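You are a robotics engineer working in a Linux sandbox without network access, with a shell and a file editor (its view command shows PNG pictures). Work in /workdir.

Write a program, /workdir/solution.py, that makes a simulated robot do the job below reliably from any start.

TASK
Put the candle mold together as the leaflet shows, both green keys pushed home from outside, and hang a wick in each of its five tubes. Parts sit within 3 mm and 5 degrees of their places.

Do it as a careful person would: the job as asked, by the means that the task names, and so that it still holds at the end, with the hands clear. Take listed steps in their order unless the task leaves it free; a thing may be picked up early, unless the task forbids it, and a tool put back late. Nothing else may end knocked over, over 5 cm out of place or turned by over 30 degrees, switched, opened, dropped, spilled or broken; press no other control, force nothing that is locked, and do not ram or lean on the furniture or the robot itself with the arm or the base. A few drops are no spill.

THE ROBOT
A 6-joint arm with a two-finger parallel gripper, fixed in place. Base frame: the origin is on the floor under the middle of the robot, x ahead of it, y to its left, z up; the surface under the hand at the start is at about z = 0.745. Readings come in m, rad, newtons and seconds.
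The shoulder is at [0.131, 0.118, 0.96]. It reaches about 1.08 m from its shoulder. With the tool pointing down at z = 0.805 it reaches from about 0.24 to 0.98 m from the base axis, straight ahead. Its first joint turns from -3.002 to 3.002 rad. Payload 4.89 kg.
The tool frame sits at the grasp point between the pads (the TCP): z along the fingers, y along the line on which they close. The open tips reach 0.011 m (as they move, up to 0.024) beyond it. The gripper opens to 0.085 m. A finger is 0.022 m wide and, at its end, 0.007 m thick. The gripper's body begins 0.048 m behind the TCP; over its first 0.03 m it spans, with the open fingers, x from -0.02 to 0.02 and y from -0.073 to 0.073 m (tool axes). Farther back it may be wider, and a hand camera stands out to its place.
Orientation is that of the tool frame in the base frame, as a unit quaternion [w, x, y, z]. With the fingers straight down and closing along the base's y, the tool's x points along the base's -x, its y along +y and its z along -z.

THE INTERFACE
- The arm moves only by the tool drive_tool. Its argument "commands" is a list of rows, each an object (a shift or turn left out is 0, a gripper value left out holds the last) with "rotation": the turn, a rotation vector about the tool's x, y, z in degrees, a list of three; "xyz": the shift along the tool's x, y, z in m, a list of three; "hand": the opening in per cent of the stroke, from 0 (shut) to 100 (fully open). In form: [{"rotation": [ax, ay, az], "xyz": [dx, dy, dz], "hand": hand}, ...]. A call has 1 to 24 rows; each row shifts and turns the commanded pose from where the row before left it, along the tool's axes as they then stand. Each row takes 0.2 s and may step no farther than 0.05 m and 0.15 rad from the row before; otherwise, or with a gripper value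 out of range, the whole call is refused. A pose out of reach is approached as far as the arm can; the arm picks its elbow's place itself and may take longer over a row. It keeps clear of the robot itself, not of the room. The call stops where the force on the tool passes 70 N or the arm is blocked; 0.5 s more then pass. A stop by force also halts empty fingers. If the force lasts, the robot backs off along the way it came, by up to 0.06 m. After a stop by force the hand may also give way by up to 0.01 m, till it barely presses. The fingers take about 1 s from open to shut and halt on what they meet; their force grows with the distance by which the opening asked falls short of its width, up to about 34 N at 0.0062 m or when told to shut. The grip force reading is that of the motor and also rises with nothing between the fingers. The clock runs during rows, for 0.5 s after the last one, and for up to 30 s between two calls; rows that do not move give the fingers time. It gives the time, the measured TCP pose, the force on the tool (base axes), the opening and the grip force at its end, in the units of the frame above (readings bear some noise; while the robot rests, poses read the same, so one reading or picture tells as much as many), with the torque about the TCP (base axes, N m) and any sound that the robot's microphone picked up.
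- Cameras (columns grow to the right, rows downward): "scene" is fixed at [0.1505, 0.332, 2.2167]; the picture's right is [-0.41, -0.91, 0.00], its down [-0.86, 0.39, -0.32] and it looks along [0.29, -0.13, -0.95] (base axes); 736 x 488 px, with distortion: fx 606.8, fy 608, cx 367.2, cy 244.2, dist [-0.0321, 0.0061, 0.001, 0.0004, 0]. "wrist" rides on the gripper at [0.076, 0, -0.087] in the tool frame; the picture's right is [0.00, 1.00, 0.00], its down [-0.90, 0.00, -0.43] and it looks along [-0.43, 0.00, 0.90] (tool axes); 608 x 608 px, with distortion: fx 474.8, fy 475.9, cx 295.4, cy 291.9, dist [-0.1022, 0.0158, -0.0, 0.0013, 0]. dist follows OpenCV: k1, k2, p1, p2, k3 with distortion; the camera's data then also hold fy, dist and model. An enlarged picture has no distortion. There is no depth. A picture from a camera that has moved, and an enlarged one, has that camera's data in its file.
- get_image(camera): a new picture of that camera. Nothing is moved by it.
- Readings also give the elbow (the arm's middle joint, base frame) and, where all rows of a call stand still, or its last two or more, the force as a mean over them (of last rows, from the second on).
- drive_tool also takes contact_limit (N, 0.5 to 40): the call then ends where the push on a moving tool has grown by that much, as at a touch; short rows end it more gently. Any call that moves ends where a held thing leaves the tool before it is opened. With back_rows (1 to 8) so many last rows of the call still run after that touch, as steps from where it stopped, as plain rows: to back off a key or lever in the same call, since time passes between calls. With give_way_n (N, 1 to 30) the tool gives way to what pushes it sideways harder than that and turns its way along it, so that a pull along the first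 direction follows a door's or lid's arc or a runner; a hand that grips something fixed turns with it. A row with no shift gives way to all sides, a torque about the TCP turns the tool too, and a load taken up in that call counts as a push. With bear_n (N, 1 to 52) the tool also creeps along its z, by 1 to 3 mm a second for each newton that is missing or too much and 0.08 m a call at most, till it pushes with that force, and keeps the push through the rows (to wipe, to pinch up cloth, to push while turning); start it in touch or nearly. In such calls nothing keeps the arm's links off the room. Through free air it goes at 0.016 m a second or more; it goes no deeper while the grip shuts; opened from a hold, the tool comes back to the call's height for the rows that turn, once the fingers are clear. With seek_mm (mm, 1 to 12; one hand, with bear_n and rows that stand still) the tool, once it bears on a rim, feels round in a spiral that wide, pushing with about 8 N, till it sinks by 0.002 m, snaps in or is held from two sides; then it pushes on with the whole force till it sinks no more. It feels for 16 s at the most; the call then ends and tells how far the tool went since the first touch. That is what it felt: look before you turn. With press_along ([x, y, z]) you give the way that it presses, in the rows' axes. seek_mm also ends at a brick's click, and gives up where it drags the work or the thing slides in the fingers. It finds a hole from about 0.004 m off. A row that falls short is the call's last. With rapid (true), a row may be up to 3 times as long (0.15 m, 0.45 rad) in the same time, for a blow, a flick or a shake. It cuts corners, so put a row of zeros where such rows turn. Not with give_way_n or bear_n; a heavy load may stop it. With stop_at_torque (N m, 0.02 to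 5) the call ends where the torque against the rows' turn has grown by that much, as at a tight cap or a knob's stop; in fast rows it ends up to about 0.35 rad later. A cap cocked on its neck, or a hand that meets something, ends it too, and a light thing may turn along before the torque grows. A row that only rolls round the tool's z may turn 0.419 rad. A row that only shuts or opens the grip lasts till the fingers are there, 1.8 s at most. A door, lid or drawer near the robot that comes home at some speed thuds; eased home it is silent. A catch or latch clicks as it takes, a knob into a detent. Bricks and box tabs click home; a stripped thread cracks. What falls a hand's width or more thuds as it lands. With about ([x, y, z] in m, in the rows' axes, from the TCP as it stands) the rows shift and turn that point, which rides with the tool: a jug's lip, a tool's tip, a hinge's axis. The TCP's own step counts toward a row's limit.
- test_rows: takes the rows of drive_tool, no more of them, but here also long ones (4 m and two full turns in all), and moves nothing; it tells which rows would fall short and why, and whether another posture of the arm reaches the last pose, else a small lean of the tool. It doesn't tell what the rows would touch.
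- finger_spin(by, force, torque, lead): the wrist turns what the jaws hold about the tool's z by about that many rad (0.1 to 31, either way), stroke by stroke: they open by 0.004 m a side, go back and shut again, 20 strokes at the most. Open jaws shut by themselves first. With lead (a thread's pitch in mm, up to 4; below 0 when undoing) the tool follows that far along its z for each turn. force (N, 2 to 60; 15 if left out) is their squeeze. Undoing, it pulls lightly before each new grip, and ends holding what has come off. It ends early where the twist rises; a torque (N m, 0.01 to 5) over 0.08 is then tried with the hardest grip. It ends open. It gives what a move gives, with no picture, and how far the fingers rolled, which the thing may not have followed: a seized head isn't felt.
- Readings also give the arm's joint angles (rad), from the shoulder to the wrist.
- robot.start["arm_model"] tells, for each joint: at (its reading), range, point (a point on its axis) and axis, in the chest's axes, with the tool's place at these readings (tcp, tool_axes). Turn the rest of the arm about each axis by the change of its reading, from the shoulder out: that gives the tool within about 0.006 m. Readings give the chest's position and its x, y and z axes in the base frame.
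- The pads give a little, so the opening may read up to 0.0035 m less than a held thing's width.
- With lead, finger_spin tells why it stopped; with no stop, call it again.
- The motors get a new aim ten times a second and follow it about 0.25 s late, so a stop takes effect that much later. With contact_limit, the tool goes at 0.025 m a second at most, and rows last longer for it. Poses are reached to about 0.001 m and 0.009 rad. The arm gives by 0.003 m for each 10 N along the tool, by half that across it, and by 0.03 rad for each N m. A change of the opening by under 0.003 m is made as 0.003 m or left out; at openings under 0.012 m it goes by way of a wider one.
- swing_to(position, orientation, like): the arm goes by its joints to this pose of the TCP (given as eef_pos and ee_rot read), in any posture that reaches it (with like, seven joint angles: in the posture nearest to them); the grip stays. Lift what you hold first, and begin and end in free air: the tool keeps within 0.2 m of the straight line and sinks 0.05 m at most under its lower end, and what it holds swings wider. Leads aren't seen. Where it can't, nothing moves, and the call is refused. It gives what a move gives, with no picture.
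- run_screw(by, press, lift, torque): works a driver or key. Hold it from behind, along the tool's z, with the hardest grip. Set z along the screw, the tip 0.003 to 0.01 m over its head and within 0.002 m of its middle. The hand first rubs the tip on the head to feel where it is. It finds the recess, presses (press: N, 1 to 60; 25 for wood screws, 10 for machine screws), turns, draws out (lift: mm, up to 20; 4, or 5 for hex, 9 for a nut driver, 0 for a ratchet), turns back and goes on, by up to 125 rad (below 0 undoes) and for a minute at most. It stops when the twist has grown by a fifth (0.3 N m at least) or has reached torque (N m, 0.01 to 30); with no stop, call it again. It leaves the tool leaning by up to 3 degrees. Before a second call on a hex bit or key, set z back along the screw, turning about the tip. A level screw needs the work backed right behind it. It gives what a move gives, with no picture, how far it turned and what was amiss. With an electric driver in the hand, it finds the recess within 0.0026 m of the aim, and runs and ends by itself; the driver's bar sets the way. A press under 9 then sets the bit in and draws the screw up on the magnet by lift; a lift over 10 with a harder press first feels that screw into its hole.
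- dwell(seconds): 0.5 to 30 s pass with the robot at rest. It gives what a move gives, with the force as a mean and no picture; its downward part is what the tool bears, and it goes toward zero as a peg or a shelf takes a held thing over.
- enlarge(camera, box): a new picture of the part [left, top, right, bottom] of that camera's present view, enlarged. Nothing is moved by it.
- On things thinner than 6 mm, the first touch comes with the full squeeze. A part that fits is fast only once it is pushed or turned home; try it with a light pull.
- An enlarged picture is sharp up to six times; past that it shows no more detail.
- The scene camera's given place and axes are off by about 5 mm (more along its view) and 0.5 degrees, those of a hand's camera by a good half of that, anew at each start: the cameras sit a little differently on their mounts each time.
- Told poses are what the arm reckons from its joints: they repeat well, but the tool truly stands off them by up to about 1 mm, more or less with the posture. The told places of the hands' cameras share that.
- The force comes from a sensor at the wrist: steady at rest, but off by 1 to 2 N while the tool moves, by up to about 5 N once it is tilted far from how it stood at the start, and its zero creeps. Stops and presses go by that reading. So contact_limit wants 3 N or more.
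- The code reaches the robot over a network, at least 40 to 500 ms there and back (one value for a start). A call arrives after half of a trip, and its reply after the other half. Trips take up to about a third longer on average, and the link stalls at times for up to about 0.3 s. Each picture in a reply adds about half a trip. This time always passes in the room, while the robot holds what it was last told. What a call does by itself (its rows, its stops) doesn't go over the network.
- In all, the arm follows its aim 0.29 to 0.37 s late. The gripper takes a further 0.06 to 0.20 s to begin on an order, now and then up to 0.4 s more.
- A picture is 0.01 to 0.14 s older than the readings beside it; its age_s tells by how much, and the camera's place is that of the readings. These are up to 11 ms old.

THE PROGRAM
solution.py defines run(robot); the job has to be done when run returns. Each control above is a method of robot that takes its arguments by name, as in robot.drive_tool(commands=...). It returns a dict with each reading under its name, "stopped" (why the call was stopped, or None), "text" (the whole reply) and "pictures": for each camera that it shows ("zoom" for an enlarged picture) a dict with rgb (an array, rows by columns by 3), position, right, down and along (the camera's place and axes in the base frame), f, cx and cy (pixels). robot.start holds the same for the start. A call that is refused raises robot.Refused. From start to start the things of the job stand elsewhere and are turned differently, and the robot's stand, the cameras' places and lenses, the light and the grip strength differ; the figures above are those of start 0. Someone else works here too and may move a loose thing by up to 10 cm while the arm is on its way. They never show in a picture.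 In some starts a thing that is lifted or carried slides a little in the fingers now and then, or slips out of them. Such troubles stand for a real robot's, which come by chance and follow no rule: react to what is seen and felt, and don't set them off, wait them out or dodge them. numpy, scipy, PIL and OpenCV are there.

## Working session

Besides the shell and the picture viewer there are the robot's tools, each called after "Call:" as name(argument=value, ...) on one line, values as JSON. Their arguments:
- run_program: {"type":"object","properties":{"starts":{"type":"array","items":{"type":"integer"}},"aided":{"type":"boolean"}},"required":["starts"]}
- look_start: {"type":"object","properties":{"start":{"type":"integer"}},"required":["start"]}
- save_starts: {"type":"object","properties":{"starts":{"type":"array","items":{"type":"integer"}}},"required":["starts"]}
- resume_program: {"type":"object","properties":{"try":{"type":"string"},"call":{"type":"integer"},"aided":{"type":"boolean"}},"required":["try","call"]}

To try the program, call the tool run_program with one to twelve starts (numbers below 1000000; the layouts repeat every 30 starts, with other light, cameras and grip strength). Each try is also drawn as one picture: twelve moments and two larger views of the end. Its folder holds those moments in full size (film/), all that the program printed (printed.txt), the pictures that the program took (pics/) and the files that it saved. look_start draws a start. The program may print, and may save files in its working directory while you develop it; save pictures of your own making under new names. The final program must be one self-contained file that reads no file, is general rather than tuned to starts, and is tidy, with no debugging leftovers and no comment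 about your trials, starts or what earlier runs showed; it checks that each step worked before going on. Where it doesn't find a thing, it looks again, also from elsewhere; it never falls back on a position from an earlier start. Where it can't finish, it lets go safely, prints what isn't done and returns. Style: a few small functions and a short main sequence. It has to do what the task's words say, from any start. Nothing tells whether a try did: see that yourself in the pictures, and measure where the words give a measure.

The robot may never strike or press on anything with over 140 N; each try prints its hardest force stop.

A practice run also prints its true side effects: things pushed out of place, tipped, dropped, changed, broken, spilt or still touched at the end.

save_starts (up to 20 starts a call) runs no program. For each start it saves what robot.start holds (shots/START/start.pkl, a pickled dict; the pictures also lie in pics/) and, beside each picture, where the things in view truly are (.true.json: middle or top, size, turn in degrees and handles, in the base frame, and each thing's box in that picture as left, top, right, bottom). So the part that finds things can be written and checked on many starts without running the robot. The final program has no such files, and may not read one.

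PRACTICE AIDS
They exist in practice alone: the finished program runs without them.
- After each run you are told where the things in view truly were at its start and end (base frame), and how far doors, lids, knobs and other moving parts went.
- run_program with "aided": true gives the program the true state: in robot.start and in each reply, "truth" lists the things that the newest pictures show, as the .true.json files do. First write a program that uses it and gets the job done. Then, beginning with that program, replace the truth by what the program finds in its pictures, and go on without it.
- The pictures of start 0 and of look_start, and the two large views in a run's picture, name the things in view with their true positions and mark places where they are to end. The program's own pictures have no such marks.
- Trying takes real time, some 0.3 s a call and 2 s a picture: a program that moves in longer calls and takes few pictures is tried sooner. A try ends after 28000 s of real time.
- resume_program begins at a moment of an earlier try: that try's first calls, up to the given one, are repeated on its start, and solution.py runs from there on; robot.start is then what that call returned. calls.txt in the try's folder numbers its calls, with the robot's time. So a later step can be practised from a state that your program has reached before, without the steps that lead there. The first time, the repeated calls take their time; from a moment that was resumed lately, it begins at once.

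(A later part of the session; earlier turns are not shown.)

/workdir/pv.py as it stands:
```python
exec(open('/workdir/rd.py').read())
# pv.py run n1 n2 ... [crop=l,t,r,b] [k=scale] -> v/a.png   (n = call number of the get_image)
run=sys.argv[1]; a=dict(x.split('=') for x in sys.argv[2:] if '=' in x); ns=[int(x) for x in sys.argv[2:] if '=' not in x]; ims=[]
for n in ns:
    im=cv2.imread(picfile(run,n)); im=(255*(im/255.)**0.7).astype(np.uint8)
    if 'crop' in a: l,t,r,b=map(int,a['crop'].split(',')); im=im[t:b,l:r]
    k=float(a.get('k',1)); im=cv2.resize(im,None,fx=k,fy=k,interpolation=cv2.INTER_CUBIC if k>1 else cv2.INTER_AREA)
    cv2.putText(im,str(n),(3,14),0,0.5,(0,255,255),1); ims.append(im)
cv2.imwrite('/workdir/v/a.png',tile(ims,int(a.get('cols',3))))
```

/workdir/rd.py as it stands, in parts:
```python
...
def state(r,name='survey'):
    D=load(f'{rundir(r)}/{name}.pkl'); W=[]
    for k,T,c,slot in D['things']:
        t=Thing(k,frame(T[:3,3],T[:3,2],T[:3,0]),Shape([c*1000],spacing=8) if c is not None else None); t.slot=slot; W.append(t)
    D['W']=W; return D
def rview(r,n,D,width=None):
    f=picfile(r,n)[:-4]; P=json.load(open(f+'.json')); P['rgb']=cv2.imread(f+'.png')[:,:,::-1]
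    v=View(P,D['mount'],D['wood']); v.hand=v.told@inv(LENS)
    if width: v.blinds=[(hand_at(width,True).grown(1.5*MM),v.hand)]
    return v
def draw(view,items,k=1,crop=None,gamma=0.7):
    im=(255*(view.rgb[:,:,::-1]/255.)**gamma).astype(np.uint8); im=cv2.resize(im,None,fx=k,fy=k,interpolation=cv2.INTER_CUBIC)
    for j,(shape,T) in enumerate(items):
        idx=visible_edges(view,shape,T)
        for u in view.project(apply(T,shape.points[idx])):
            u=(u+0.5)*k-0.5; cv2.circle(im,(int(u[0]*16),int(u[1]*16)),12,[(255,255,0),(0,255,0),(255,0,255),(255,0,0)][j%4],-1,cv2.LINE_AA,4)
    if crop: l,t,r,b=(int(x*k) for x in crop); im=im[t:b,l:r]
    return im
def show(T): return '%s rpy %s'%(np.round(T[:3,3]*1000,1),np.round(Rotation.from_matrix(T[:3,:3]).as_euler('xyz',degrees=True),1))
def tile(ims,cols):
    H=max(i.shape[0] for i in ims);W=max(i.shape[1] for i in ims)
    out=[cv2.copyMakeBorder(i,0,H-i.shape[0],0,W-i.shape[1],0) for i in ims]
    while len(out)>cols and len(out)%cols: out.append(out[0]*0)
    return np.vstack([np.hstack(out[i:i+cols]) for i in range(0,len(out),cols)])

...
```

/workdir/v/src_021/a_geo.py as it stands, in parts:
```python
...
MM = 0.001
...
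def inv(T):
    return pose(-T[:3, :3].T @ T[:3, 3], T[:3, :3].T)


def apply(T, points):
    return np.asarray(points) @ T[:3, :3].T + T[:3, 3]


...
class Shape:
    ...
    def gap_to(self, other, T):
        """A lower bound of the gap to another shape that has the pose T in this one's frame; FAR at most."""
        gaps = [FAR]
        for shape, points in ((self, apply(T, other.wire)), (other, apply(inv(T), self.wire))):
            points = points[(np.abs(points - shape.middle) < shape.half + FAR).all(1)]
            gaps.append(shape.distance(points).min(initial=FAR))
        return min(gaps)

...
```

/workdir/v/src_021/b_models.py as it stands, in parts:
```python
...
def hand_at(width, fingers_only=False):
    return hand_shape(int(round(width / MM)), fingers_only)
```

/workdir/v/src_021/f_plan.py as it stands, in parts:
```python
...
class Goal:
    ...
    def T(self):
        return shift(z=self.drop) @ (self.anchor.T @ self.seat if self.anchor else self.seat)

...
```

View /workdir/v/a2.png

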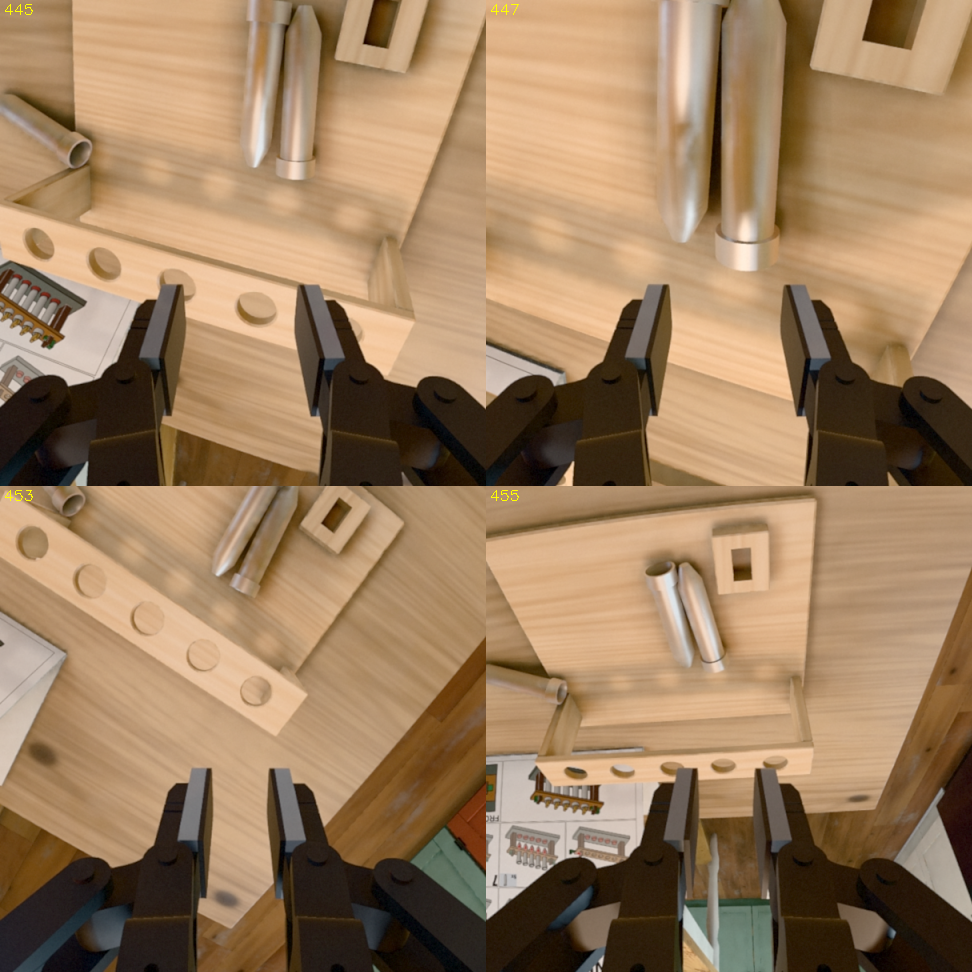

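```bash
cd /workdir; export OMP_NUM_THREADS=1 OPENBLAS_NUM_THREADS=1; cat > t.py <<'E'
exec(open('/workdir/rd.py').read())
for n in range(9,17):
    D=state('022_start42','trouble%d'%n); H=D['hand']; w=D['width']
    sh=hand_at(w); P=apply(H,sh.corners)
    tr=[t for t in D['W'] if t.kind=='tube tray'][0]
    print(n,'lowest %.1f'%(P[:,2].min()/MM),'floor %.1f'%(D['floor']/MM),'tray z %.1f'%(tr.T[2,3]/MM),[(t.kind,round(sh.gap_to(t.shape,inv(H)@t.T)/MM,1)) for t in D['W'] if sh.gap_to(t.shape,inv(H)@t.T)<0.012])
E
python3 t.py
```

```text
9 lowest 757.8 floor 745.1 tray z 757.1 [('tube tray', np.float32(0.9)), ('plate', np.float32(3.1))]
10 lowest 757.5 floor 745.1 tray z 757.1 [('tube tray', np.float32(0.9))]
11 lowest 757.9 floor 745.1 tray z 757.1 [('tube tray', np.float32(1.2)), ('plate', np.float32(2.5))]
12 lowest 757.6 floor 745.1 tray z 757.1 [('tube tray', np.float32(1.0)), ('plate', np.float32(3.0))]
13 lowest 757.7 floor 745.1 tray z 757.1 [('tube tray', np.float32(2.0)), ('plate', np.float32(2.7))]
14 lowest 757.1 floor 745.1 tray z 757.1 [('tube tray', np.float32(1.8))]
15 lowest 757.3 floor 745.1 tray z 757.1 [('tube tray', np.float32(1.7))]
16 lowest 757.4 floor 745.1 tray z 757.1 [('tube tray', np.float32(1.2))]
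```

View /workdir/v/a.png

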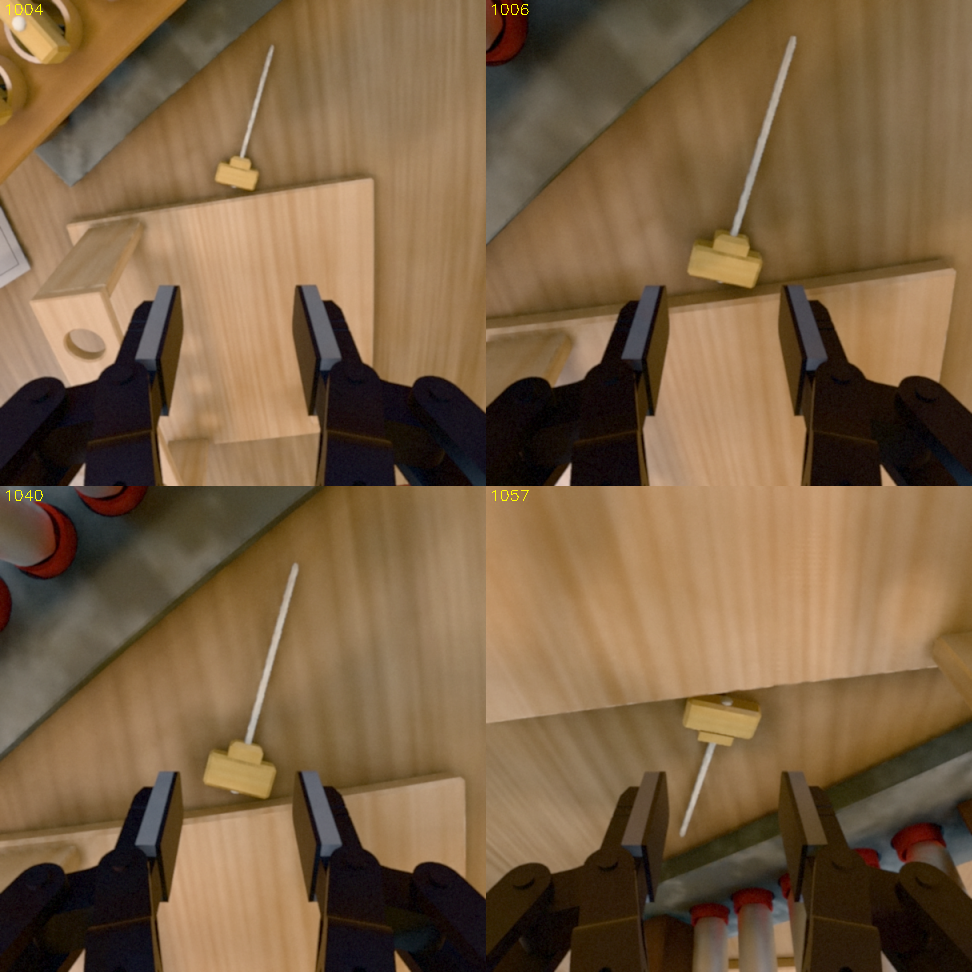

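```bash
cd /workdir; export OMP_NUM_THREADS=1 OPENBLAS_NUM_THREADS=1; cat > t.py <<'E'
exec(open('/workdir/rd.py').read())
D=state('022_start42','trouble9'); ims=[]
items=[(t.shape,t.T) for t in D['W'] if t.kind in('tube tray','base')]
for n in (641,643,648,650):
    v=rview('022_start42',n,D); ims.append(draw(v,items))
cv2.imwrite('v/a.png',tile(ims,2))
for f in sorted(glob.glob('runs/022_start42/s*.pkl'))[::6]:
    D=state('022_start42',os.path.basename(f)[:-4]); print(f,[show(t.T) for t in D['W'] if t.kind=='tube tray'])
E
python3 t.py; grep -n "anchor tube tray" runs/022_start42/log.txt; cat runs/022_start42/printed.txt | tail -5
```

```text
runs/022_start42/s053.pkl ['[719.9 119.3 757.1] rpy [ 0.   0.  -0.1]']
runs/022_start42/s151.pkl ['[719.9 119.3 757.1] rpy [ 0.   0.  -0.1]']
runs/022_start42/s235.pkl ['[719.9 119.3 757.1] rpy [ 0.   0.  -0.1]']
runs/022_start42/s301.pkl ['[719.9 119.3 757.1] rpy [ 0.   0.  -0.1]']
runs/022_start42/s398.pkl ['[719.9 119.3 757.1] rpy [ 0.   0.  -0.1]']
runs/022_start42/s456.pkl ['[719.9 119.3 757.1] rpy [ 0.   0.  -0.1]']
runs/022_start42/s576.pkl ['[720.9 119.4 757.1] rpy [ 0.   0.  -0.3]']
runs/022_start42/s654.pkl ['[720.9 119.4 757.1] rpy [ 0.   0.  -0.3]']
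runs/022_start42/s704.pkl ['[720.9 119.4 757.1] rpy [ 0.   0.  -0.3]']
runs/022_start42/s752.pkl ['[720.9 119.4 757.1] rpy [ 0.   0.  -0.3]']
862:  anchor tube tray [0.5 0.2 0. ] 0.25 deg 310 0.66
866:  anchor tube tray [ 0.6 -0.   0. ] 0.21 deg 274 0.78
873:  anchor tube tray [-0.2  0.   0. ] 0.12 deg 279 0.71
880:  anchor tube tray [-0.2 -0.1  0. ] 0.06 deg 280 0.77
887:  anchor tube tray [0.2 0.1 0. ] 0.01 deg 285 0.76
Setback: the fingers met something on their way to the tube.
Setback: the fingers met something on their way to the tube.
Setback: the fingers met something on their way to the tube.
Setback: the fingers met something on their way to the tube.
Setback: the fingers met something on their way to the tube.
```

View /workdir/v/a.png

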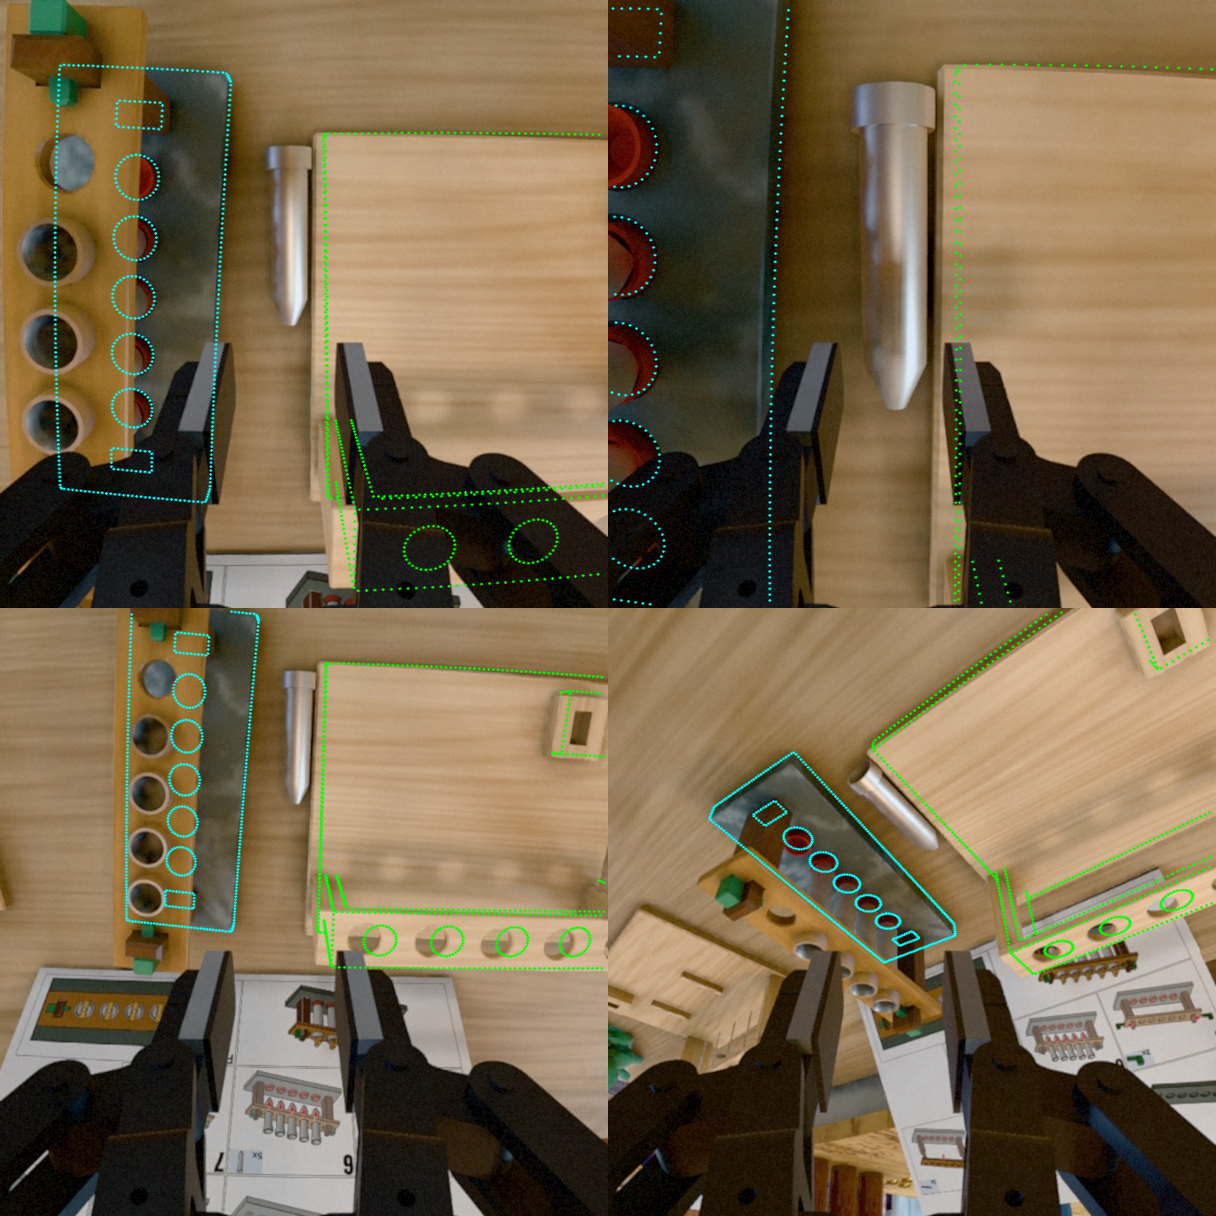

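```bash
cd /workdir; export OMP_NUM_THREADS=1 OPENBLAS_NUM_THREADS=1; sed -n 775,900p runs/022_start42/log.txt | cut -c1-200; sed -n 1025,1068p runs/022_start42/log.txt | cut -c1-200
```

```text
    grip 37.0 -> 37.2 F [ 1.   1.  -0.4] 
    grip 19.5 -> 19.3 F [ 0.8  0.8 -0.2] 
DROP tube [ 660.3  -62.8 1032.6] [1408s #468]
TROUBLE dropped on purpose [1408s #468]
search [ 0.7 -0.1  0.8] {'tube': 1} [1408s #468]
    drive 8  off [-0.  -0.1 -0.6] 0.22 F [ 0.6  0.6 -0.1] 
    look #470
    drive 12  off [-0.3 -0.2 -0.1] 0.42 F [ 1.   0.6 -0.6] 
    look #472
    drive 20  off [ 0.2  0.1 -0.9] 0.30 F [ 1.5  1.  -0.4] 
    look #474
    drive 13  off [-0.1  0.   0.2] 0.35 F [ 0.8  0.6 -0.4] 
    look #476
  found tube [683, -109, 818] tilt 0 slot None [1420s #476]
  tactic 1 72 0.5 False [1420s #476]
plan tube [683, -109, 818] tilt 0 slot None cost 0.07 tip [ 0.  0. 97.] slant 0 way 1 [1424s #476]
    grip 39.0 -> 39.2 F [ 0.6  0.7 -0.3] 
    drive 7  off [-0.7  0.7 -0.3] 0.30 F [ 0.7  0.6 -0.1] 
    look #479
  track tube [-0.1 -0.1  0. ] 0.0 deg, score 1.03
    drive 9  off [0.  0.4 0.2] 0.07 F [0.8 0.8 0.3] 
    look #481
  track tube [-0.   0.2  0. ] 0.0 deg, score 0.94
    drive 9 {'contact_limit': 6} off [ 0.   0.2 -0.7] 0.07 F [ 0.6  0.8 -0.1] 
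    grip 19.5 -> 25.5 F [0.9 1.2 0.5] 
  gripped 25.5 of 27.0, off 0.0 -0.7
    drive 18  off [ 0.3  0.6 -0.7] 0.07 F [ 0.9  0.9 -0.8] 
    look #485
  held tube [ 6.1 -1.1  0.6] [-0.   5.8 -0. ] score 0.71
    drive 6  off [-0.6 -0.1 -0. ] 0.21 F [ 1.   1.4 -0.8] 
    look #487
  held tube [-0.7 -0.2  0. ] [ 0.  -0.7 -0. ] score 0.59
  anchor base [0.2 0.2 0. ] 0.00 deg 109 0.93
    drive 5  off [ 0.2  0.1 -0.2] 0.19 F [ 1.1  0.7 -0.5] 
    look #489
  held tube [ 6.2 -0.4 -0.1] [-0.  6.  0.] score 0.74
  anchor base [-0.1 -0.   0. ] 0.00 deg 109 0.93
    drive 3  off [-0.3  0.   0.5] 0.44 F [ 0.9  0.9 -0.8] 
    drive 24 {'contact_limit': 6} off [ 0.3 -0.2 87.1] 0.44 F [0.9 0.5 0.1] stopped in row 4: the force on the tool changed by as much as was aske
  home: short by 95.1 F [0.9 0.5 0.1] stopped
    drive 4  off [-0.7  0.1 -0.3] 0.24 F [ 1.   0.4 -0.8] 
    look #493
  held tube [-1.7  0.1  0.8] [ 0.  -1.1  0. ] score 0.58
  anchor base [0.6 0.  0. ] 0.00 deg 92 0.92
    drive 3  off [-0.1  0.  -0.5] 0.31 F [ 0.8  0.7 -0.3] 
    drive 24 {'contact_limit': 6} off [-0.2  0.1 86.5] 0.22 F [0.6 0.8 0.3] stopped in row 4: the force on the tool changed by as much as was aske
  home: short by 94.5 F [0.6 0.8 0.3] stopped
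    drive 4  off [-0.   0.2 -0. ] 0.22 F [ 1.   0.8 -0.8] 
    look #497
  held tube [-1.1  0.1 -1.7] [ 0.  -1.8  0. ] score 0.62
  anchor base [-0.5  0.2  0. ] 0.00 deg 95 0.92
    drive 3  off [ 0.5 -0.2  0. ] 0.41 F [ 0.6  0.7 -0.3] 
    drive 24 {'contact_limit': 6} off [ 0.6 -0.3 88.3] 0.41 F [0.5 0.8 0.2] stopped in row 3: the force on the tool changed by as much as was aske
  home: short by 96.3 F [0.5 0.8 0.2] stopped
    drive 6  off [-0.7  0.5  0. ] 0.00 F [ 0.6  0.7 -1.2] 
    drive 5  off [-0.3  0.2 -0.4] 0.36 F [ 0.8  0.9 -0.9] 
    look #502
  held tube [-0.6  0.3 -0.4] [ 0.  -0.5  0. ] score 0.72
  anchor base [-0.1 -0.5  0. ] 0.00 deg 99 0.93
    drive 5  off [-0.5  0.1  0.3] 0.31 F [ 0.9  1.  -0.5] 
    look #504
  held tube [-1.7  0.3 -0. ] [ 0.  -1.6  0. ] score 0.62
  anchor base [0.  0.4 0. ] 0.00 deg 100 0.93
    drive 3  off [-0.2  0.2  0. ] 0.38 F [0.5 1.3 0. ] 
    drive 24 {'contact_limit': 6} off [-0.4  0.3 84.3] 0.38 F [0.6 0.9 0.5] stopped in row 4: the force on the tool changed by as much as was aske
  home: short by 92.3 F [0.6 0.9 0.5] stopped
    drive 4  off [-0.3 -0.  -0.5] 0.10 F [ 0.8  0.8 -0.9] 
    look #508
  held tube [ 7.6 -0.2 -0.7] [-0.   7.4  0. ] score 0.70
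  anchor base [ 0.2 -0.2  0. ] 0.00 deg 103 0.93
    drive 3  off [ 0.  -0.1  0. ] 0.40 F [ 1.2  0.7 -0.5] 
    drive 24 {'contact_limit': 6} off [ 0.2 -0.3 83.3] 0.40 F [0.8 0.5 0. ] stopped in row 5: the force on the tool changed by as much as was aske
  home: short by 91.3 F [0.8 0.5 0. ] stopped
    drive 5  off [-0.2  0.3 -0.4] 0.31 F [ 0.7  1.1 -1. ] 
    look #512
  held tube [-6.6  0.3  0.5] [ 0.  -6.4 -0. ] score 0.70
  anchor base [0.3 0.3 0. ] 0.00 deg 83 0.91
    drive 3  off [-1.2 -0.5 -0.1] 0.31 F [ 1.   0.9 -0.4] 
    drive 24 {'contact_limit': 6} off [-0.3  0.2 84.2] 0.39 F [0.6 0.9 0.1] stopped in row 4: the force on the tool changed by as much as was aske
  home: short by 92.2 F [0.6 0.9 0.1] stopped
TROUBLE the tube does not go in [1522s #514]
    drive 6  off [-0.1 -0.1  0.3] 0.00 F [ 1.   1.2 -1. ] 
    look #516
  held tube [ 1.7 -0.  -0.1] [-0.   1.7  0. ] score 0.65
    drive 7  off [ 0.1 -0.1 -0. ] 0.27 F [ 0.8  0.7 -0.8] 
    look #518
  held tube [-0.6 -0.1 -0. ] [ 0.  -0.7 -0. ] score 0.93
  anchor tube tray [0.5 0.2 0. ] 0.25 deg 310 0.66
    drive 5  off [ 0.6 -0.7 -0. ] 0.28 F [ 0.7  1.  -0.4] 
    look #520
  held tube [-1.5  0.   0.2] [ 0.  -1.6 -0. ] score 0.78
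  anchor tube tray [ 0.6 -0.   0. ] 0.21 deg 274 0.78
    drive 3  off [ 0.4 -0.4  0.2] 0.28 F [ 0.8  1.1 -0.8] 
    drive 24 {'contact_limit': 6} off [ 0.9 -0.5 83.6] 0.28 F [0.9 0.9 0. ] stopped in row 4: the force on the tool changed by as much as was aske
  home: short by 91.6 F [0.9 0.9 0. ] stopped
    drive 5  off [-0.7 -0.1 -0.7] 0.28 F [ 0.9  1.1 -0.9] 
    look #524
  held tube [-2.7 -0.3  0. ] [ 0.  -2.7  0. ] score 0.79
  anchor tube tray [-0.2  0.   0. ] 0.12 deg 279 0.71
    drive 3  off [-0.9  0.5  0.4] 0.19 F [ 0.8  1.2 -0.7] 
    drive 24 {'contact_limit': 6} off [-0.2  0.6 83.9] 0.29 F [ 1.1  0.9 -0.5] stopped in row 5: the force on the tool changed by as much as was aske
  home: short by 91.9 F [ 1.1  0.9 -0.5] stopped
    drive 5  off [-0.6 -0.1 -0. ] 0.40 F [ 0.9  0.8 -0.9] 
    look #528
  held tube [ 0.2  0.2 -0.1] [-0.   0.3 -0. ] score 0.82
  anchor tube tray [-0.2 -0.1  0. ] 0.06 deg 280 0.77
    drive 3  off [ 0.1 -0.3 -0.1] 0.35 F [ 0.8  0.9 -0.5] 
    drive 24 {'contact_limit': 6} off [ 0.9 -0.3 83.9] 0.35 F [ 0.8  0.8 -0.1] stopped in row 4: the force on the tool changed by as much as was aske
  home: short by 91.9 F [ 0.8  0.8 -0.1] stopped
    drive 5  off [-1.1  0.8  0.3] 0.18 F [ 0.9  0.9 -0.9] 
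    look #532
  held tube [ 0.4  0.1 -0.2] [-0.   0.7  0. ] score 0.87
  anchor tube tray [0.2 0.1 0. ] 0.01 deg 285 0.76
    drive 3  off [ 0.2 -0.6 -0.3] 0.18 F [ 1.   0.8 -0.6] 
    drive 24 {'contact_limit': 6} off [ 0.8 -0.3  0.3] 0.22 F [-1.3  2.2 -0.1] 
    drive 7 {'contact_limit': 6} off [ 0.3 -0.7  1.4] 0.18 F [-0.1  3.3 -0.1] 
  home: short by 1.4 F [-0.1  3.3 -0.1] 
    grip 35.0 -> 35.6 F [ 1.1  1.  -0.5] 
    drive 8  off [ 0.3 -0.1 -0.4] 0.04 F [ 1.1  0.8 -0.5] 
    look #538
  track tube [0.3 1.  0. ] 0.0 deg, score 1.17
  set down tube [721, 20, 814] tilt 0 slot None [ -89.6 -168.6   -2. ] 0.0 deg [1579s #538]
  tactic 5 72 0.5 False [1579s #538]
plan tube [570, -11, 810] tilt 0 slot None cost 0.07 tip [ 0.  0. 97.] slant 0 way 1 [1584s #538]
    grip 39.0 -> 39.5 F [ 1.2  0.7 -0.4] 
    drive 8  off [-0.1  1.5 -1. ] 0.53 F [ 1.1  0.9 -0.2] 
    grip 39.0 -> 39.2 F [ 0.1  0.6 -0.4] 
    drive 19  off [-0.2  0.   0.3] 0.10 F [ 1.2  0.7 -1.5] 
    look #618
  track tube [-0.8  0.1  0. ] 1.6 deg, score 0.78
    drive 9  off [-0.3  0.1  0.1] 0.27 F [ 1.2  1.1 -1.1] 
    look #620
  track tube [0.2 2.4 0. ] 2.8 deg, score 0.76
    drive 9 {'contact_limit': 6} off [-0.2  0.2  0.5] 0.32 F [ 0.9  0.9 -1.1] 
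    drive 18 {'contact_limit': 6} off [-0.3 -0.3  0.8] 0.32 F [ 0.6  1.1 -1.1] 
    drive 3 {'contact_limit': 6} off [ 0.1 -0.2  0.5] 0.32 F [ 1.   1.  -0.9] 
    grip 19.5 -> 24.9 F [ 1.2  1.3 -0.9] 
  gripped 24.9 of 27.0, off 0.4 0.3
    drive 4  off [-0.  -0.5 -0. ] 0.32 F [ 1.1  1.1 -1.6] 
    drive 12  off [0.1 0.4 0.6] 0.29 F [ 1.1  0.9 -1.4] 
    drive 18  off [-0.3 -0.  -0. ] 0.32 F [ 1.  1. -2.] 
    look #628
  held tube [ 1.1 -0.3  1.5] [0. 2. 0.] score 0.94
    drive 24  off [-0.5 -0.6 -0.4] 0.35 F [0.3 0.4 0.1] 
    look #630
  held tube [0.1 0.  0.1] [-0.   0.3  0. ] score 0.96
  anchor base [-0.5 -0.4  0. ] 0.00 deg 25 0.76
  anchor base [-0.5 -0.1  0. ] 0.18 deg 25 0.76
    drive 5  off [-0.3 -0.6  0.3] 0.38 F [0.5 0.5 0.4] 
    look #632
  held tube [0.3 0.  0.3] [-0.   0.5  0. ] score 0.96
  anchor base [-0.5 -0.2  0. ] 0.00 deg 29 0.79
  anchor base [-0.5 -0.1  0. ] 0.03 deg 29 0.79
    drive 3  off [ 0.2  0.5 -0.4] 0.24 F [0.1 0.7 0.5] 
    drive 24 {'contact_limit': 6} off [ 0.3 -0.1 -0. ] 0.24 F [0.2 0.4 0.2] 
    drive 7 {'contact_limit': 6} off [0.3 0.  0.2] 0.18 F [0.3 0.7 0.5] 
  home: short by 0.2 F [0.3 0.7 0.5] 
    grip 35.0 -> 35.3 F [0.1 0.5 0.6] 
    drive 8  off [0.3 0.1 0. ] 0.13 F [0.1 0.3 0.4] 
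    look #638
  track tube [ 0.5 -0.2  0. ] 0.0 deg, score 1.32
  set down tube [579, -135, 812] tilt 0 slot None [35.5  0.2 -4. ] 0.0 deg [1880s #638]
  tactic 1 72 0.5 False [1880s #638]
  tactic 1 72 1.6 False [1880s #638]
  tactic 1 180 1.2 False [1889s #638]
  tactic 1 72 3 False [1892s #638]
  tactic 1 180 3 False [1897s #638]
  tactic 1 24 1.6 False [1919s #638]
  tactic 1 24 3 False [1944s #638]
  tactic 1 204 5 True [1975s #638]
```

```bash
cd /workdir; export OMP_NUM_THREADS=1 OPENBLAS_NUM_THREADS=1; python3 pv.py 022_start42 481 485 487 489 493 502 516 518 520 528 532 460 crop=190,130,400,480 k=1.2 cols=6; grep -n "held tube" runs/022_start47/log.txt | head -60 | cut -c1-100
```

```text
322:  held tube [0.2 0.6 0.1] [-0.   0.1 -0. ] score 0.94
325:  held tube [0.2 0.5 0.1] [-0.   0.1  0. ] score 1.10
329:  held tube [0.2 0.6 0.1] [ 0.   0.1 -0. ] score 1.10
778:  held tube [0.4 0.2 0.4] [-0.  -0.1  0. ] score 1.16
781:  held tube [0.4 0.2 0.4] [-0.  -0.1  0. ] score 0.84
785:  held tube [0.5 0.2 0.4] [-0. -0. -0.] score 0.87
810:  held tube [0.7 0.1 0.3] [-0.   0.3 -0. ] score 0.80
813:  held tube [ 0.6 -0.1  0.3] [-0.   0.2  0. ] score 0.87
817:  held tube [ 0.7 -0.1  0.3] [ 0.   0.3 -0. ] score 0.88
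842:  held tube [ 0.3  0.  -0. ] [-0.   0.4 -0. ] score 0.86
845:  held tube [0.9 0.1 2.2] [-0.  -0.3  0. ] score 0.85
849:  held tube [0.7 0.2 2.9] [ 0.  -0.1  0. ] score 0.87
874:  held tube [0.3 0.2 0.2] [-0. -0.  0.] score 0.84
877:  held tube [0.3 0.2 0.2] [-0. -0.  0.] score 0.82
881:  held tube [0.3 0.2 0.2] [-0.  0.  0.] score 0.82
906:  held tube [0.2 0.3 0.2] [ 0.  -0.1 -0. ] score 0.83
1116:  held tube [ 0.1  0.3 -0.2] [ 0.  -0.3  0. ] score 1.03
1119:  held tube [ 0.2  0.3 -0.1] [ 0.  -0.2  0. ] score 1.33
1122:  held tube [ 0.2  0.3 -0.1] [-0.  -0.2  0. ] score 1.22
1147:  held tube [-0.1  0.3  1.6] [ 0.  -0.4 -0. ] score 1.04
1150:  held tube [0.1 0.3 1.1] [-0.  -0.5  0. ] score 0.84
1154:  held tube [5.1 0.3 4.4] [-0.  6. -0.] score 0.93
1161:  held tube [-0.1 -0.1  0.7] [-0.   0.4  0. ] score 0.90
1169:  held tube [-0.2 -0.1  0.9] [0.  0.5 0. ] score 0.92
1173:  held tube [-0.1 -0.   0.8] [ 0.   0.4 -0. ] score 0.89
1180:  held tube [-0.1 -0.   0.8] [ 0.   0.4 -0. ] score 0.89
1187:  held tube [-0.  -0.   0.7] [0.  0.3 0. ] score 0.88
1194:  held tube [-0.1 -0.   0.8] [ 0.   0.4 -0. ] score 0.89
1202:  held tube [-0.1 -0.1  1.7] [0. 1. 0.] score 0.94
1205:  held tube [-0.2 -0.1  1.7] [-0.  1.  0.] score 0.92
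1209:  held tube [-0.2 -0.1  0.8] [-0.   0.5 -0. ] score 0.91
1216:  held tube [-0.2 -0.1  1.9] [-0.  1.  0.] score 0.92
1223:  held tube [0.2 0.  0.2] [-0.   0.3 -0. ] score 0.90
1230:  held tube [0.2 0.  0.2] [ 0.   0.3 -0. ] score 0.91
1237:  held tube [0.2 0.  0.2] [ 0.   0.3 -0. ] score 0.93
1244:  held tube [0.2 0.  0.2] [ 0.   0.3 -0. ] score 0.92
1282:  held tube [0.7 0.2 3.8] [-0.   1.9  0. ] score 0.96
1285:  held tube [ 0.5 -0.   0.4] [-0.   0.7  0. ] score 0.92
1289:  held tube [ 0.5 -0.   0.4] [-0.   0.7  0. ] score 0.94
```

View /workdir/v/a.png

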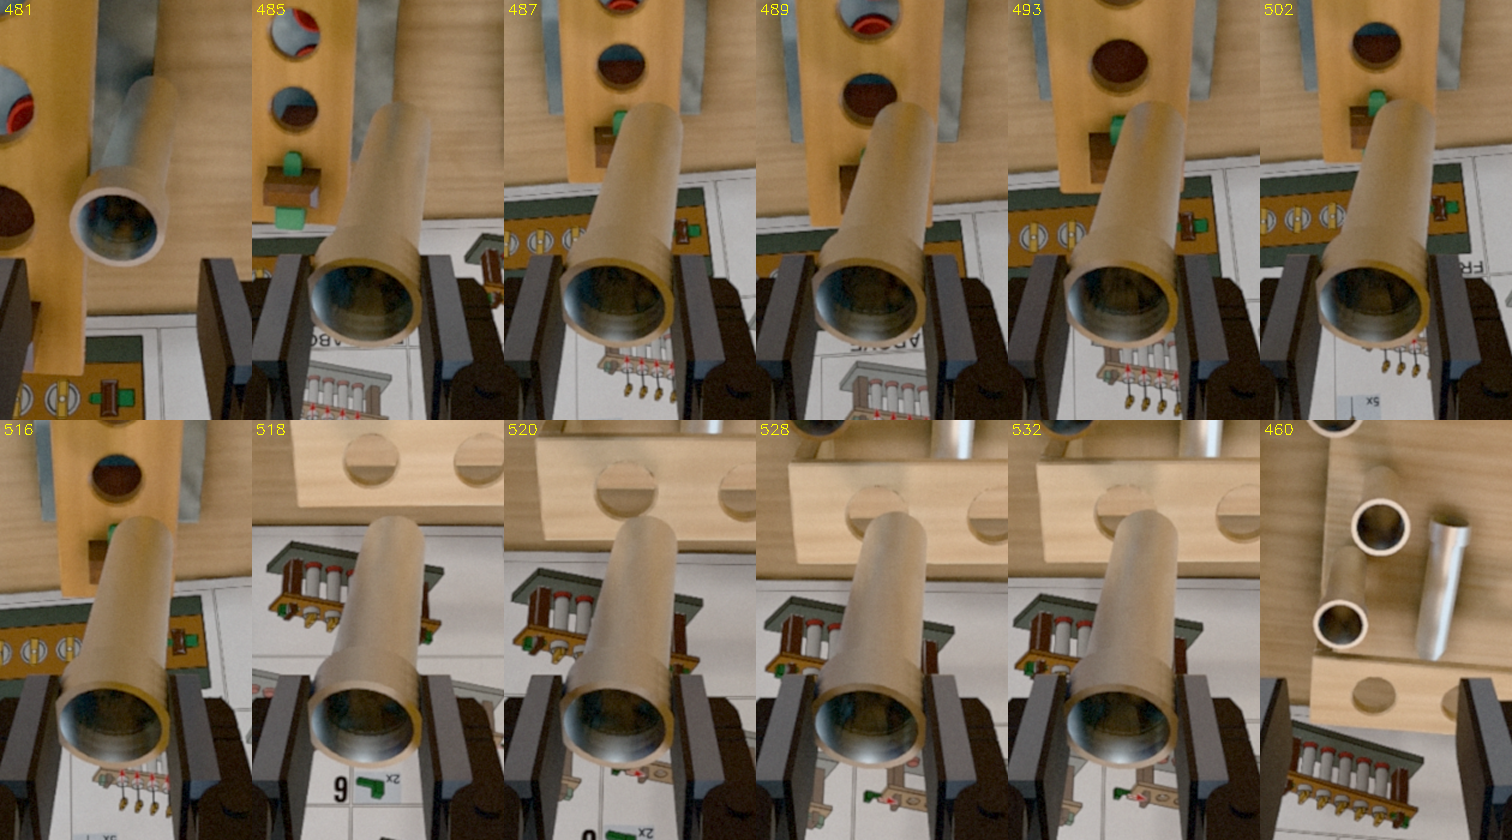

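```bash
cd /workdir; export OMP_NUM_THREADS=1 OPENBLAS_NUM_THREADS=1; sed -n 1128,1260p runs/022_start47/log.txt | grep -v "^    drive [0-9]*  off" | cut -c1-150; cat runs/02[12]*/log.txt runs/018*/log.txt | grep "gripped" | awk '{k=$4; d=$2-$4; n[k]++; s[k]+=d; if(!(k in mx)||d>mx[k])mx[k]=d; if(!(k in mn)||d<mn[k])mn[k]=d} END{for(k in n) print k,n[k],s[k]/n[k],mn[k],mx[k]}' | sort -n
```

```text
    look #711
  track tube [ 0.5 -0.2  0. ] 0.0 deg, score 1.25
  set down tube [411, 282, 758] tilt 89 slot None [  6.1 217.9  -7. ] 0.0 deg [2961s #711]
  tactic 1 72 0.5 False [2964s #712]
  tactic 1 72 1.6 False [2964s #712]
plan tube [411, 282, 758] tilt 89 slot None cost 1.10 tip [-3.2  0.  96.8] slant 45 way 1 [2966s #712]
    grip 39.0 -> 38.7 F [-0.4  0.8 -0.4] 
    look #715
  track tube [0.1 0.4 0. ] 0.1 deg, score 1.34
    look #717
  track tube [-2.  -0.3  0. ] 0.0 deg, score 1.24
    drive 9 {'contact_limit': 6} off [-0.1 -0.2  0. ] 0.35 F [-1.7  1.9  3.5] 
    grip 19.5 -> 24.7 F [-1.9  1.6  3.7] 
  gripped 24.7 of 27.0, off -0.1 0.1
    look #721
  held tube [-0.1  0.3  1.6] [ 0.  -0.4 -0. ] score 1.04
    look #723
  held tube [0.1 0.3 1.1] [-0.  -0.5  0. ] score 0.84
  anchor base [0.6 0.1 0. ] 0.00 deg 93 0.92
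    look #725
  held tube [5.1 0.3 4.4] [-0.  6. -0.] score 0.93
  anchor base [0.1 0.2 0. ] 0.00 deg 96 0.91
    drive 24 {'contact_limit': 6} off [-0.7 -0.3 80.2] 0.28 F [-0.3 -1.2 -1.6] stopped in row 5: the force on the tool changed by as much as was aske
  home: short by 88.2 F [-0.3 -1.2 -1.6] stopped
    look #729
  held tube [-0.1 -0.1  0.7] [-0.   0.4  0. ] score 0.90
  anchor base [-0.3 -0.   0. ] 0.00 deg 112 0.93
    drive 24 {'contact_limit': 6} off [ 0.1 -0.1 79.7] 0.32 F [-0.1 -1.7 -0.6] stopped in row 5: the force on the tool changed by as much as was aske
  home: short by 87.7 F [-0.1 -1.7 -0.6] stopped
    look #734
  held tube [-0.2 -0.1  0.9] [0.  0.5 0. ] score 0.92
  anchor base [ 0.1 -0.4  0. ] 0.00 deg 122 0.94
    look #736
  held tube [-0.1 -0.   0.8] [ 0.   0.4 -0. ] score 0.89
  anchor base [-0.1  0.2  0. ] 0.00 deg 120 0.94
    drive 24 {'contact_limit': 6} off [ 0.3 -0.  79.9] 0.32 F [ 0.  -1.2 -1.1] stopped in row 5: the force on the tool changed by as much as was aske
  home: short by 87.9 F [ 0.  -1.2 -1.1] stopped
    look #740
  held tube [-0.1 -0.   0.8] [ 0.   0.4 -0. ] score 0.89
  anchor base [-0.   0.1  0. ] 0.00 deg 120 0.94
    drive 24 {'contact_limit': 6} off [-0.8  0.6 79.5] 0.40 F [ 0.2 -1.4 -0.1] stopped in row 5: the force on the tool changed by as much as was aske
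  home: short by 87.5 F [ 0.2 -1.4 -0.1] stopped
    look #744
  held tube [-0.  -0.   0.7] [0.  0.3 0. ] score 0.88
  anchor base [0.1 0.1 0. ] 0.00 deg 120 0.94
    drive 24 {'contact_limit': 6} off [ 0.6 -0.2 80.2] 0.47 F [ 0.4 -0.6 -0.8] stopped in row 5: the force on the tool changed by as much as was aske
  home: short by 88.2 F [ 0.4 -0.6 -0.8] stopped
    look #748
  held tube [-0.1 -0.   0.8] [ 0.   0.4 -0. ] score 0.89
  anchor base [ 0.1 -0.3  0. ] 0.00 deg 121 0.94
    drive 24 {'contact_limit': 6} off [-0.1 -0.2 79.7] 0.25 F [ 0.5 -0.4 -1.4] stopped in row 5: the force on the tool changed by as much as was aske
  home: short by 87.7 F [ 0.5 -0.4 -1.4] stopped
TROUBLE the tube does not go in [3082s #750]
    look #752
  held tube [-0.1 -0.1  1.7] [0. 1. 0.] score 0.94
    look #754
  held tube [-0.2 -0.1  1.7] [-0.  1.  0.] score 0.92
  anchor tube tray [ 1. -0.  0.] 0.38 deg 475 0.61
    look #756
  held tube [-0.2 -0.1  0.8] [-0.   0.5 -0. ] score 0.91
  anchor tube tray [ 0.3 -0.1  0. ] 0.11 deg 475 0.61
    drive 24 {'contact_limit': 6} off [-0.7  0.6 79.4] 0.23 F [-0.2 -1.4 -0.7] stopped in row 6: the force on the tool changed by as much as was aske
  home: short by 87.4 F [-0.2 -1.4 -0.7] stopped
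    look #760
  held tube [-0.2 -0.1  1.9] [-0.  1.  0.] score 0.92
  anchor tube tray [-0.1  0.   0. ] 0.01 deg 471 0.59
    drive 24 {'contact_limit': 6} off [-0.   0.3 78.5] 0.11 F [ 0.4 -0.6 -1.1] stopped in row 6: the force on the tool changed by as much as was aske
  home: short by 86.5 F [ 0.4 -0.6 -1.1] stopped
    look #764
  held tube [0.2 0.  0.2] [-0.   0.3 -0. ] score 0.90
  anchor tube tray [ 0.3 -0.   0. ] 0.00 deg 475 0.59
    drive 24 {'contact_limit': 6} off [-0.3 -0.3 78.4] 0.26 F [ 0.4 -1.  -0.3] stopped in row 5: the force on the tool changed by as much as was aske
  home: short by 86.4 F [ 0.4 -1.  -0.3] stopped
    look #768
  held tube [0.2 0.  0.2] [ 0.   0.3 -0. ] score 0.91
  anchor tube tray [-0.4  0.1  0. ] 0.02 deg 471 0.60
    drive 24 {'contact_limit': 6} off [ 0.4  0.7 78.3] 0.30 F [ 0.7 -0.5 -0.3] stopped in row 5: the force on the tool changed by as much as was aske
  home: short by 86.3 F [ 0.7 -0.5 -0.3] stopped
    look #772
  held tube [0.2 0.  0.2] [ 0.   0.3 -0. ] score 0.93
  anchor tube tray [0.4 0.  0. ] 0.03 deg 475 0.58
    drive 24 {'contact_limit': 6} off [ 0.1 -0.2 78. ] 0.42 F [ 0.  -0.4 -0.2] stopped in row 6: the force on the tool changed by as much as was aske
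  home: short by 86.0 F [ 0.  -0.4 -0.2] stopped
    look #776
  held tube [0.2 0.  0.2] [ 0.   0.3 -0. ] score 0.92
  anchor tube tray [-0.1 -0.3  0. ] 0.00 deg 468 0.58
    drive 24 {'contact_limit': 6} off [-0.1 -0.  78. ] 0.36 F [ 0.4 -1.2 -0.1] stopped in row 6: the force on the tool changed by as much as was aske
  home: short by 86.0 F [ 0.4 -1.2 -0.1] stopped
    drive 24 {'contact_limit': 6} off [ 0.5 -0.7 -0.1] 0.16 F [-0.1 -0.9 -1.7] 
    drive 3 {'contact_limit': 6} off [ 0.9 -0.9  0.3] 0.02 F [-0.3 -0.9 -1.4] 
    drive 24 {'contact_limit': 4} off [-0.9  0.6 10.3] 0.00 F [ 0.6 -1.  -0.5] stopped in row 19: the force on the tool changed by as much as was ask
    grip 39.0 -> 39.3 F [ 0.3 -0.7 -0.8] 
search [0.4 0.3 0.8] {'tube': 1} [3188s #785]
    look #787
    look #789
8.0, 2 -0.1 -0.1 -0.1
8.1, 1 0 0 0
9.0, 130 -0.148462 -0.3 0.3
12.0, 7 0.271429 -0.2 2
12.4, 19 0.552632 0.3 0.9
14.0, 68 0.025 -0.1 0.1
20.0, 1 3.7 3.7 3.7
22.0, 8 -1.75 -4.3 0
25.0, 176 -5.16023 -7.4 -3.9
27.0, 178 -1.38427 -4.4 -0.1
30.0, 12 -0.35 -8 2.7
34.4, 5 2.22 0.3 4.8
36.0, 69 0.0101449 -0.1 0.1
56.0, 3 0.0333333 0 0.1
56.6, 1 -0.2 -0.2 -0.2
57.2, 30 -0.4 -0.5 -0.2
```

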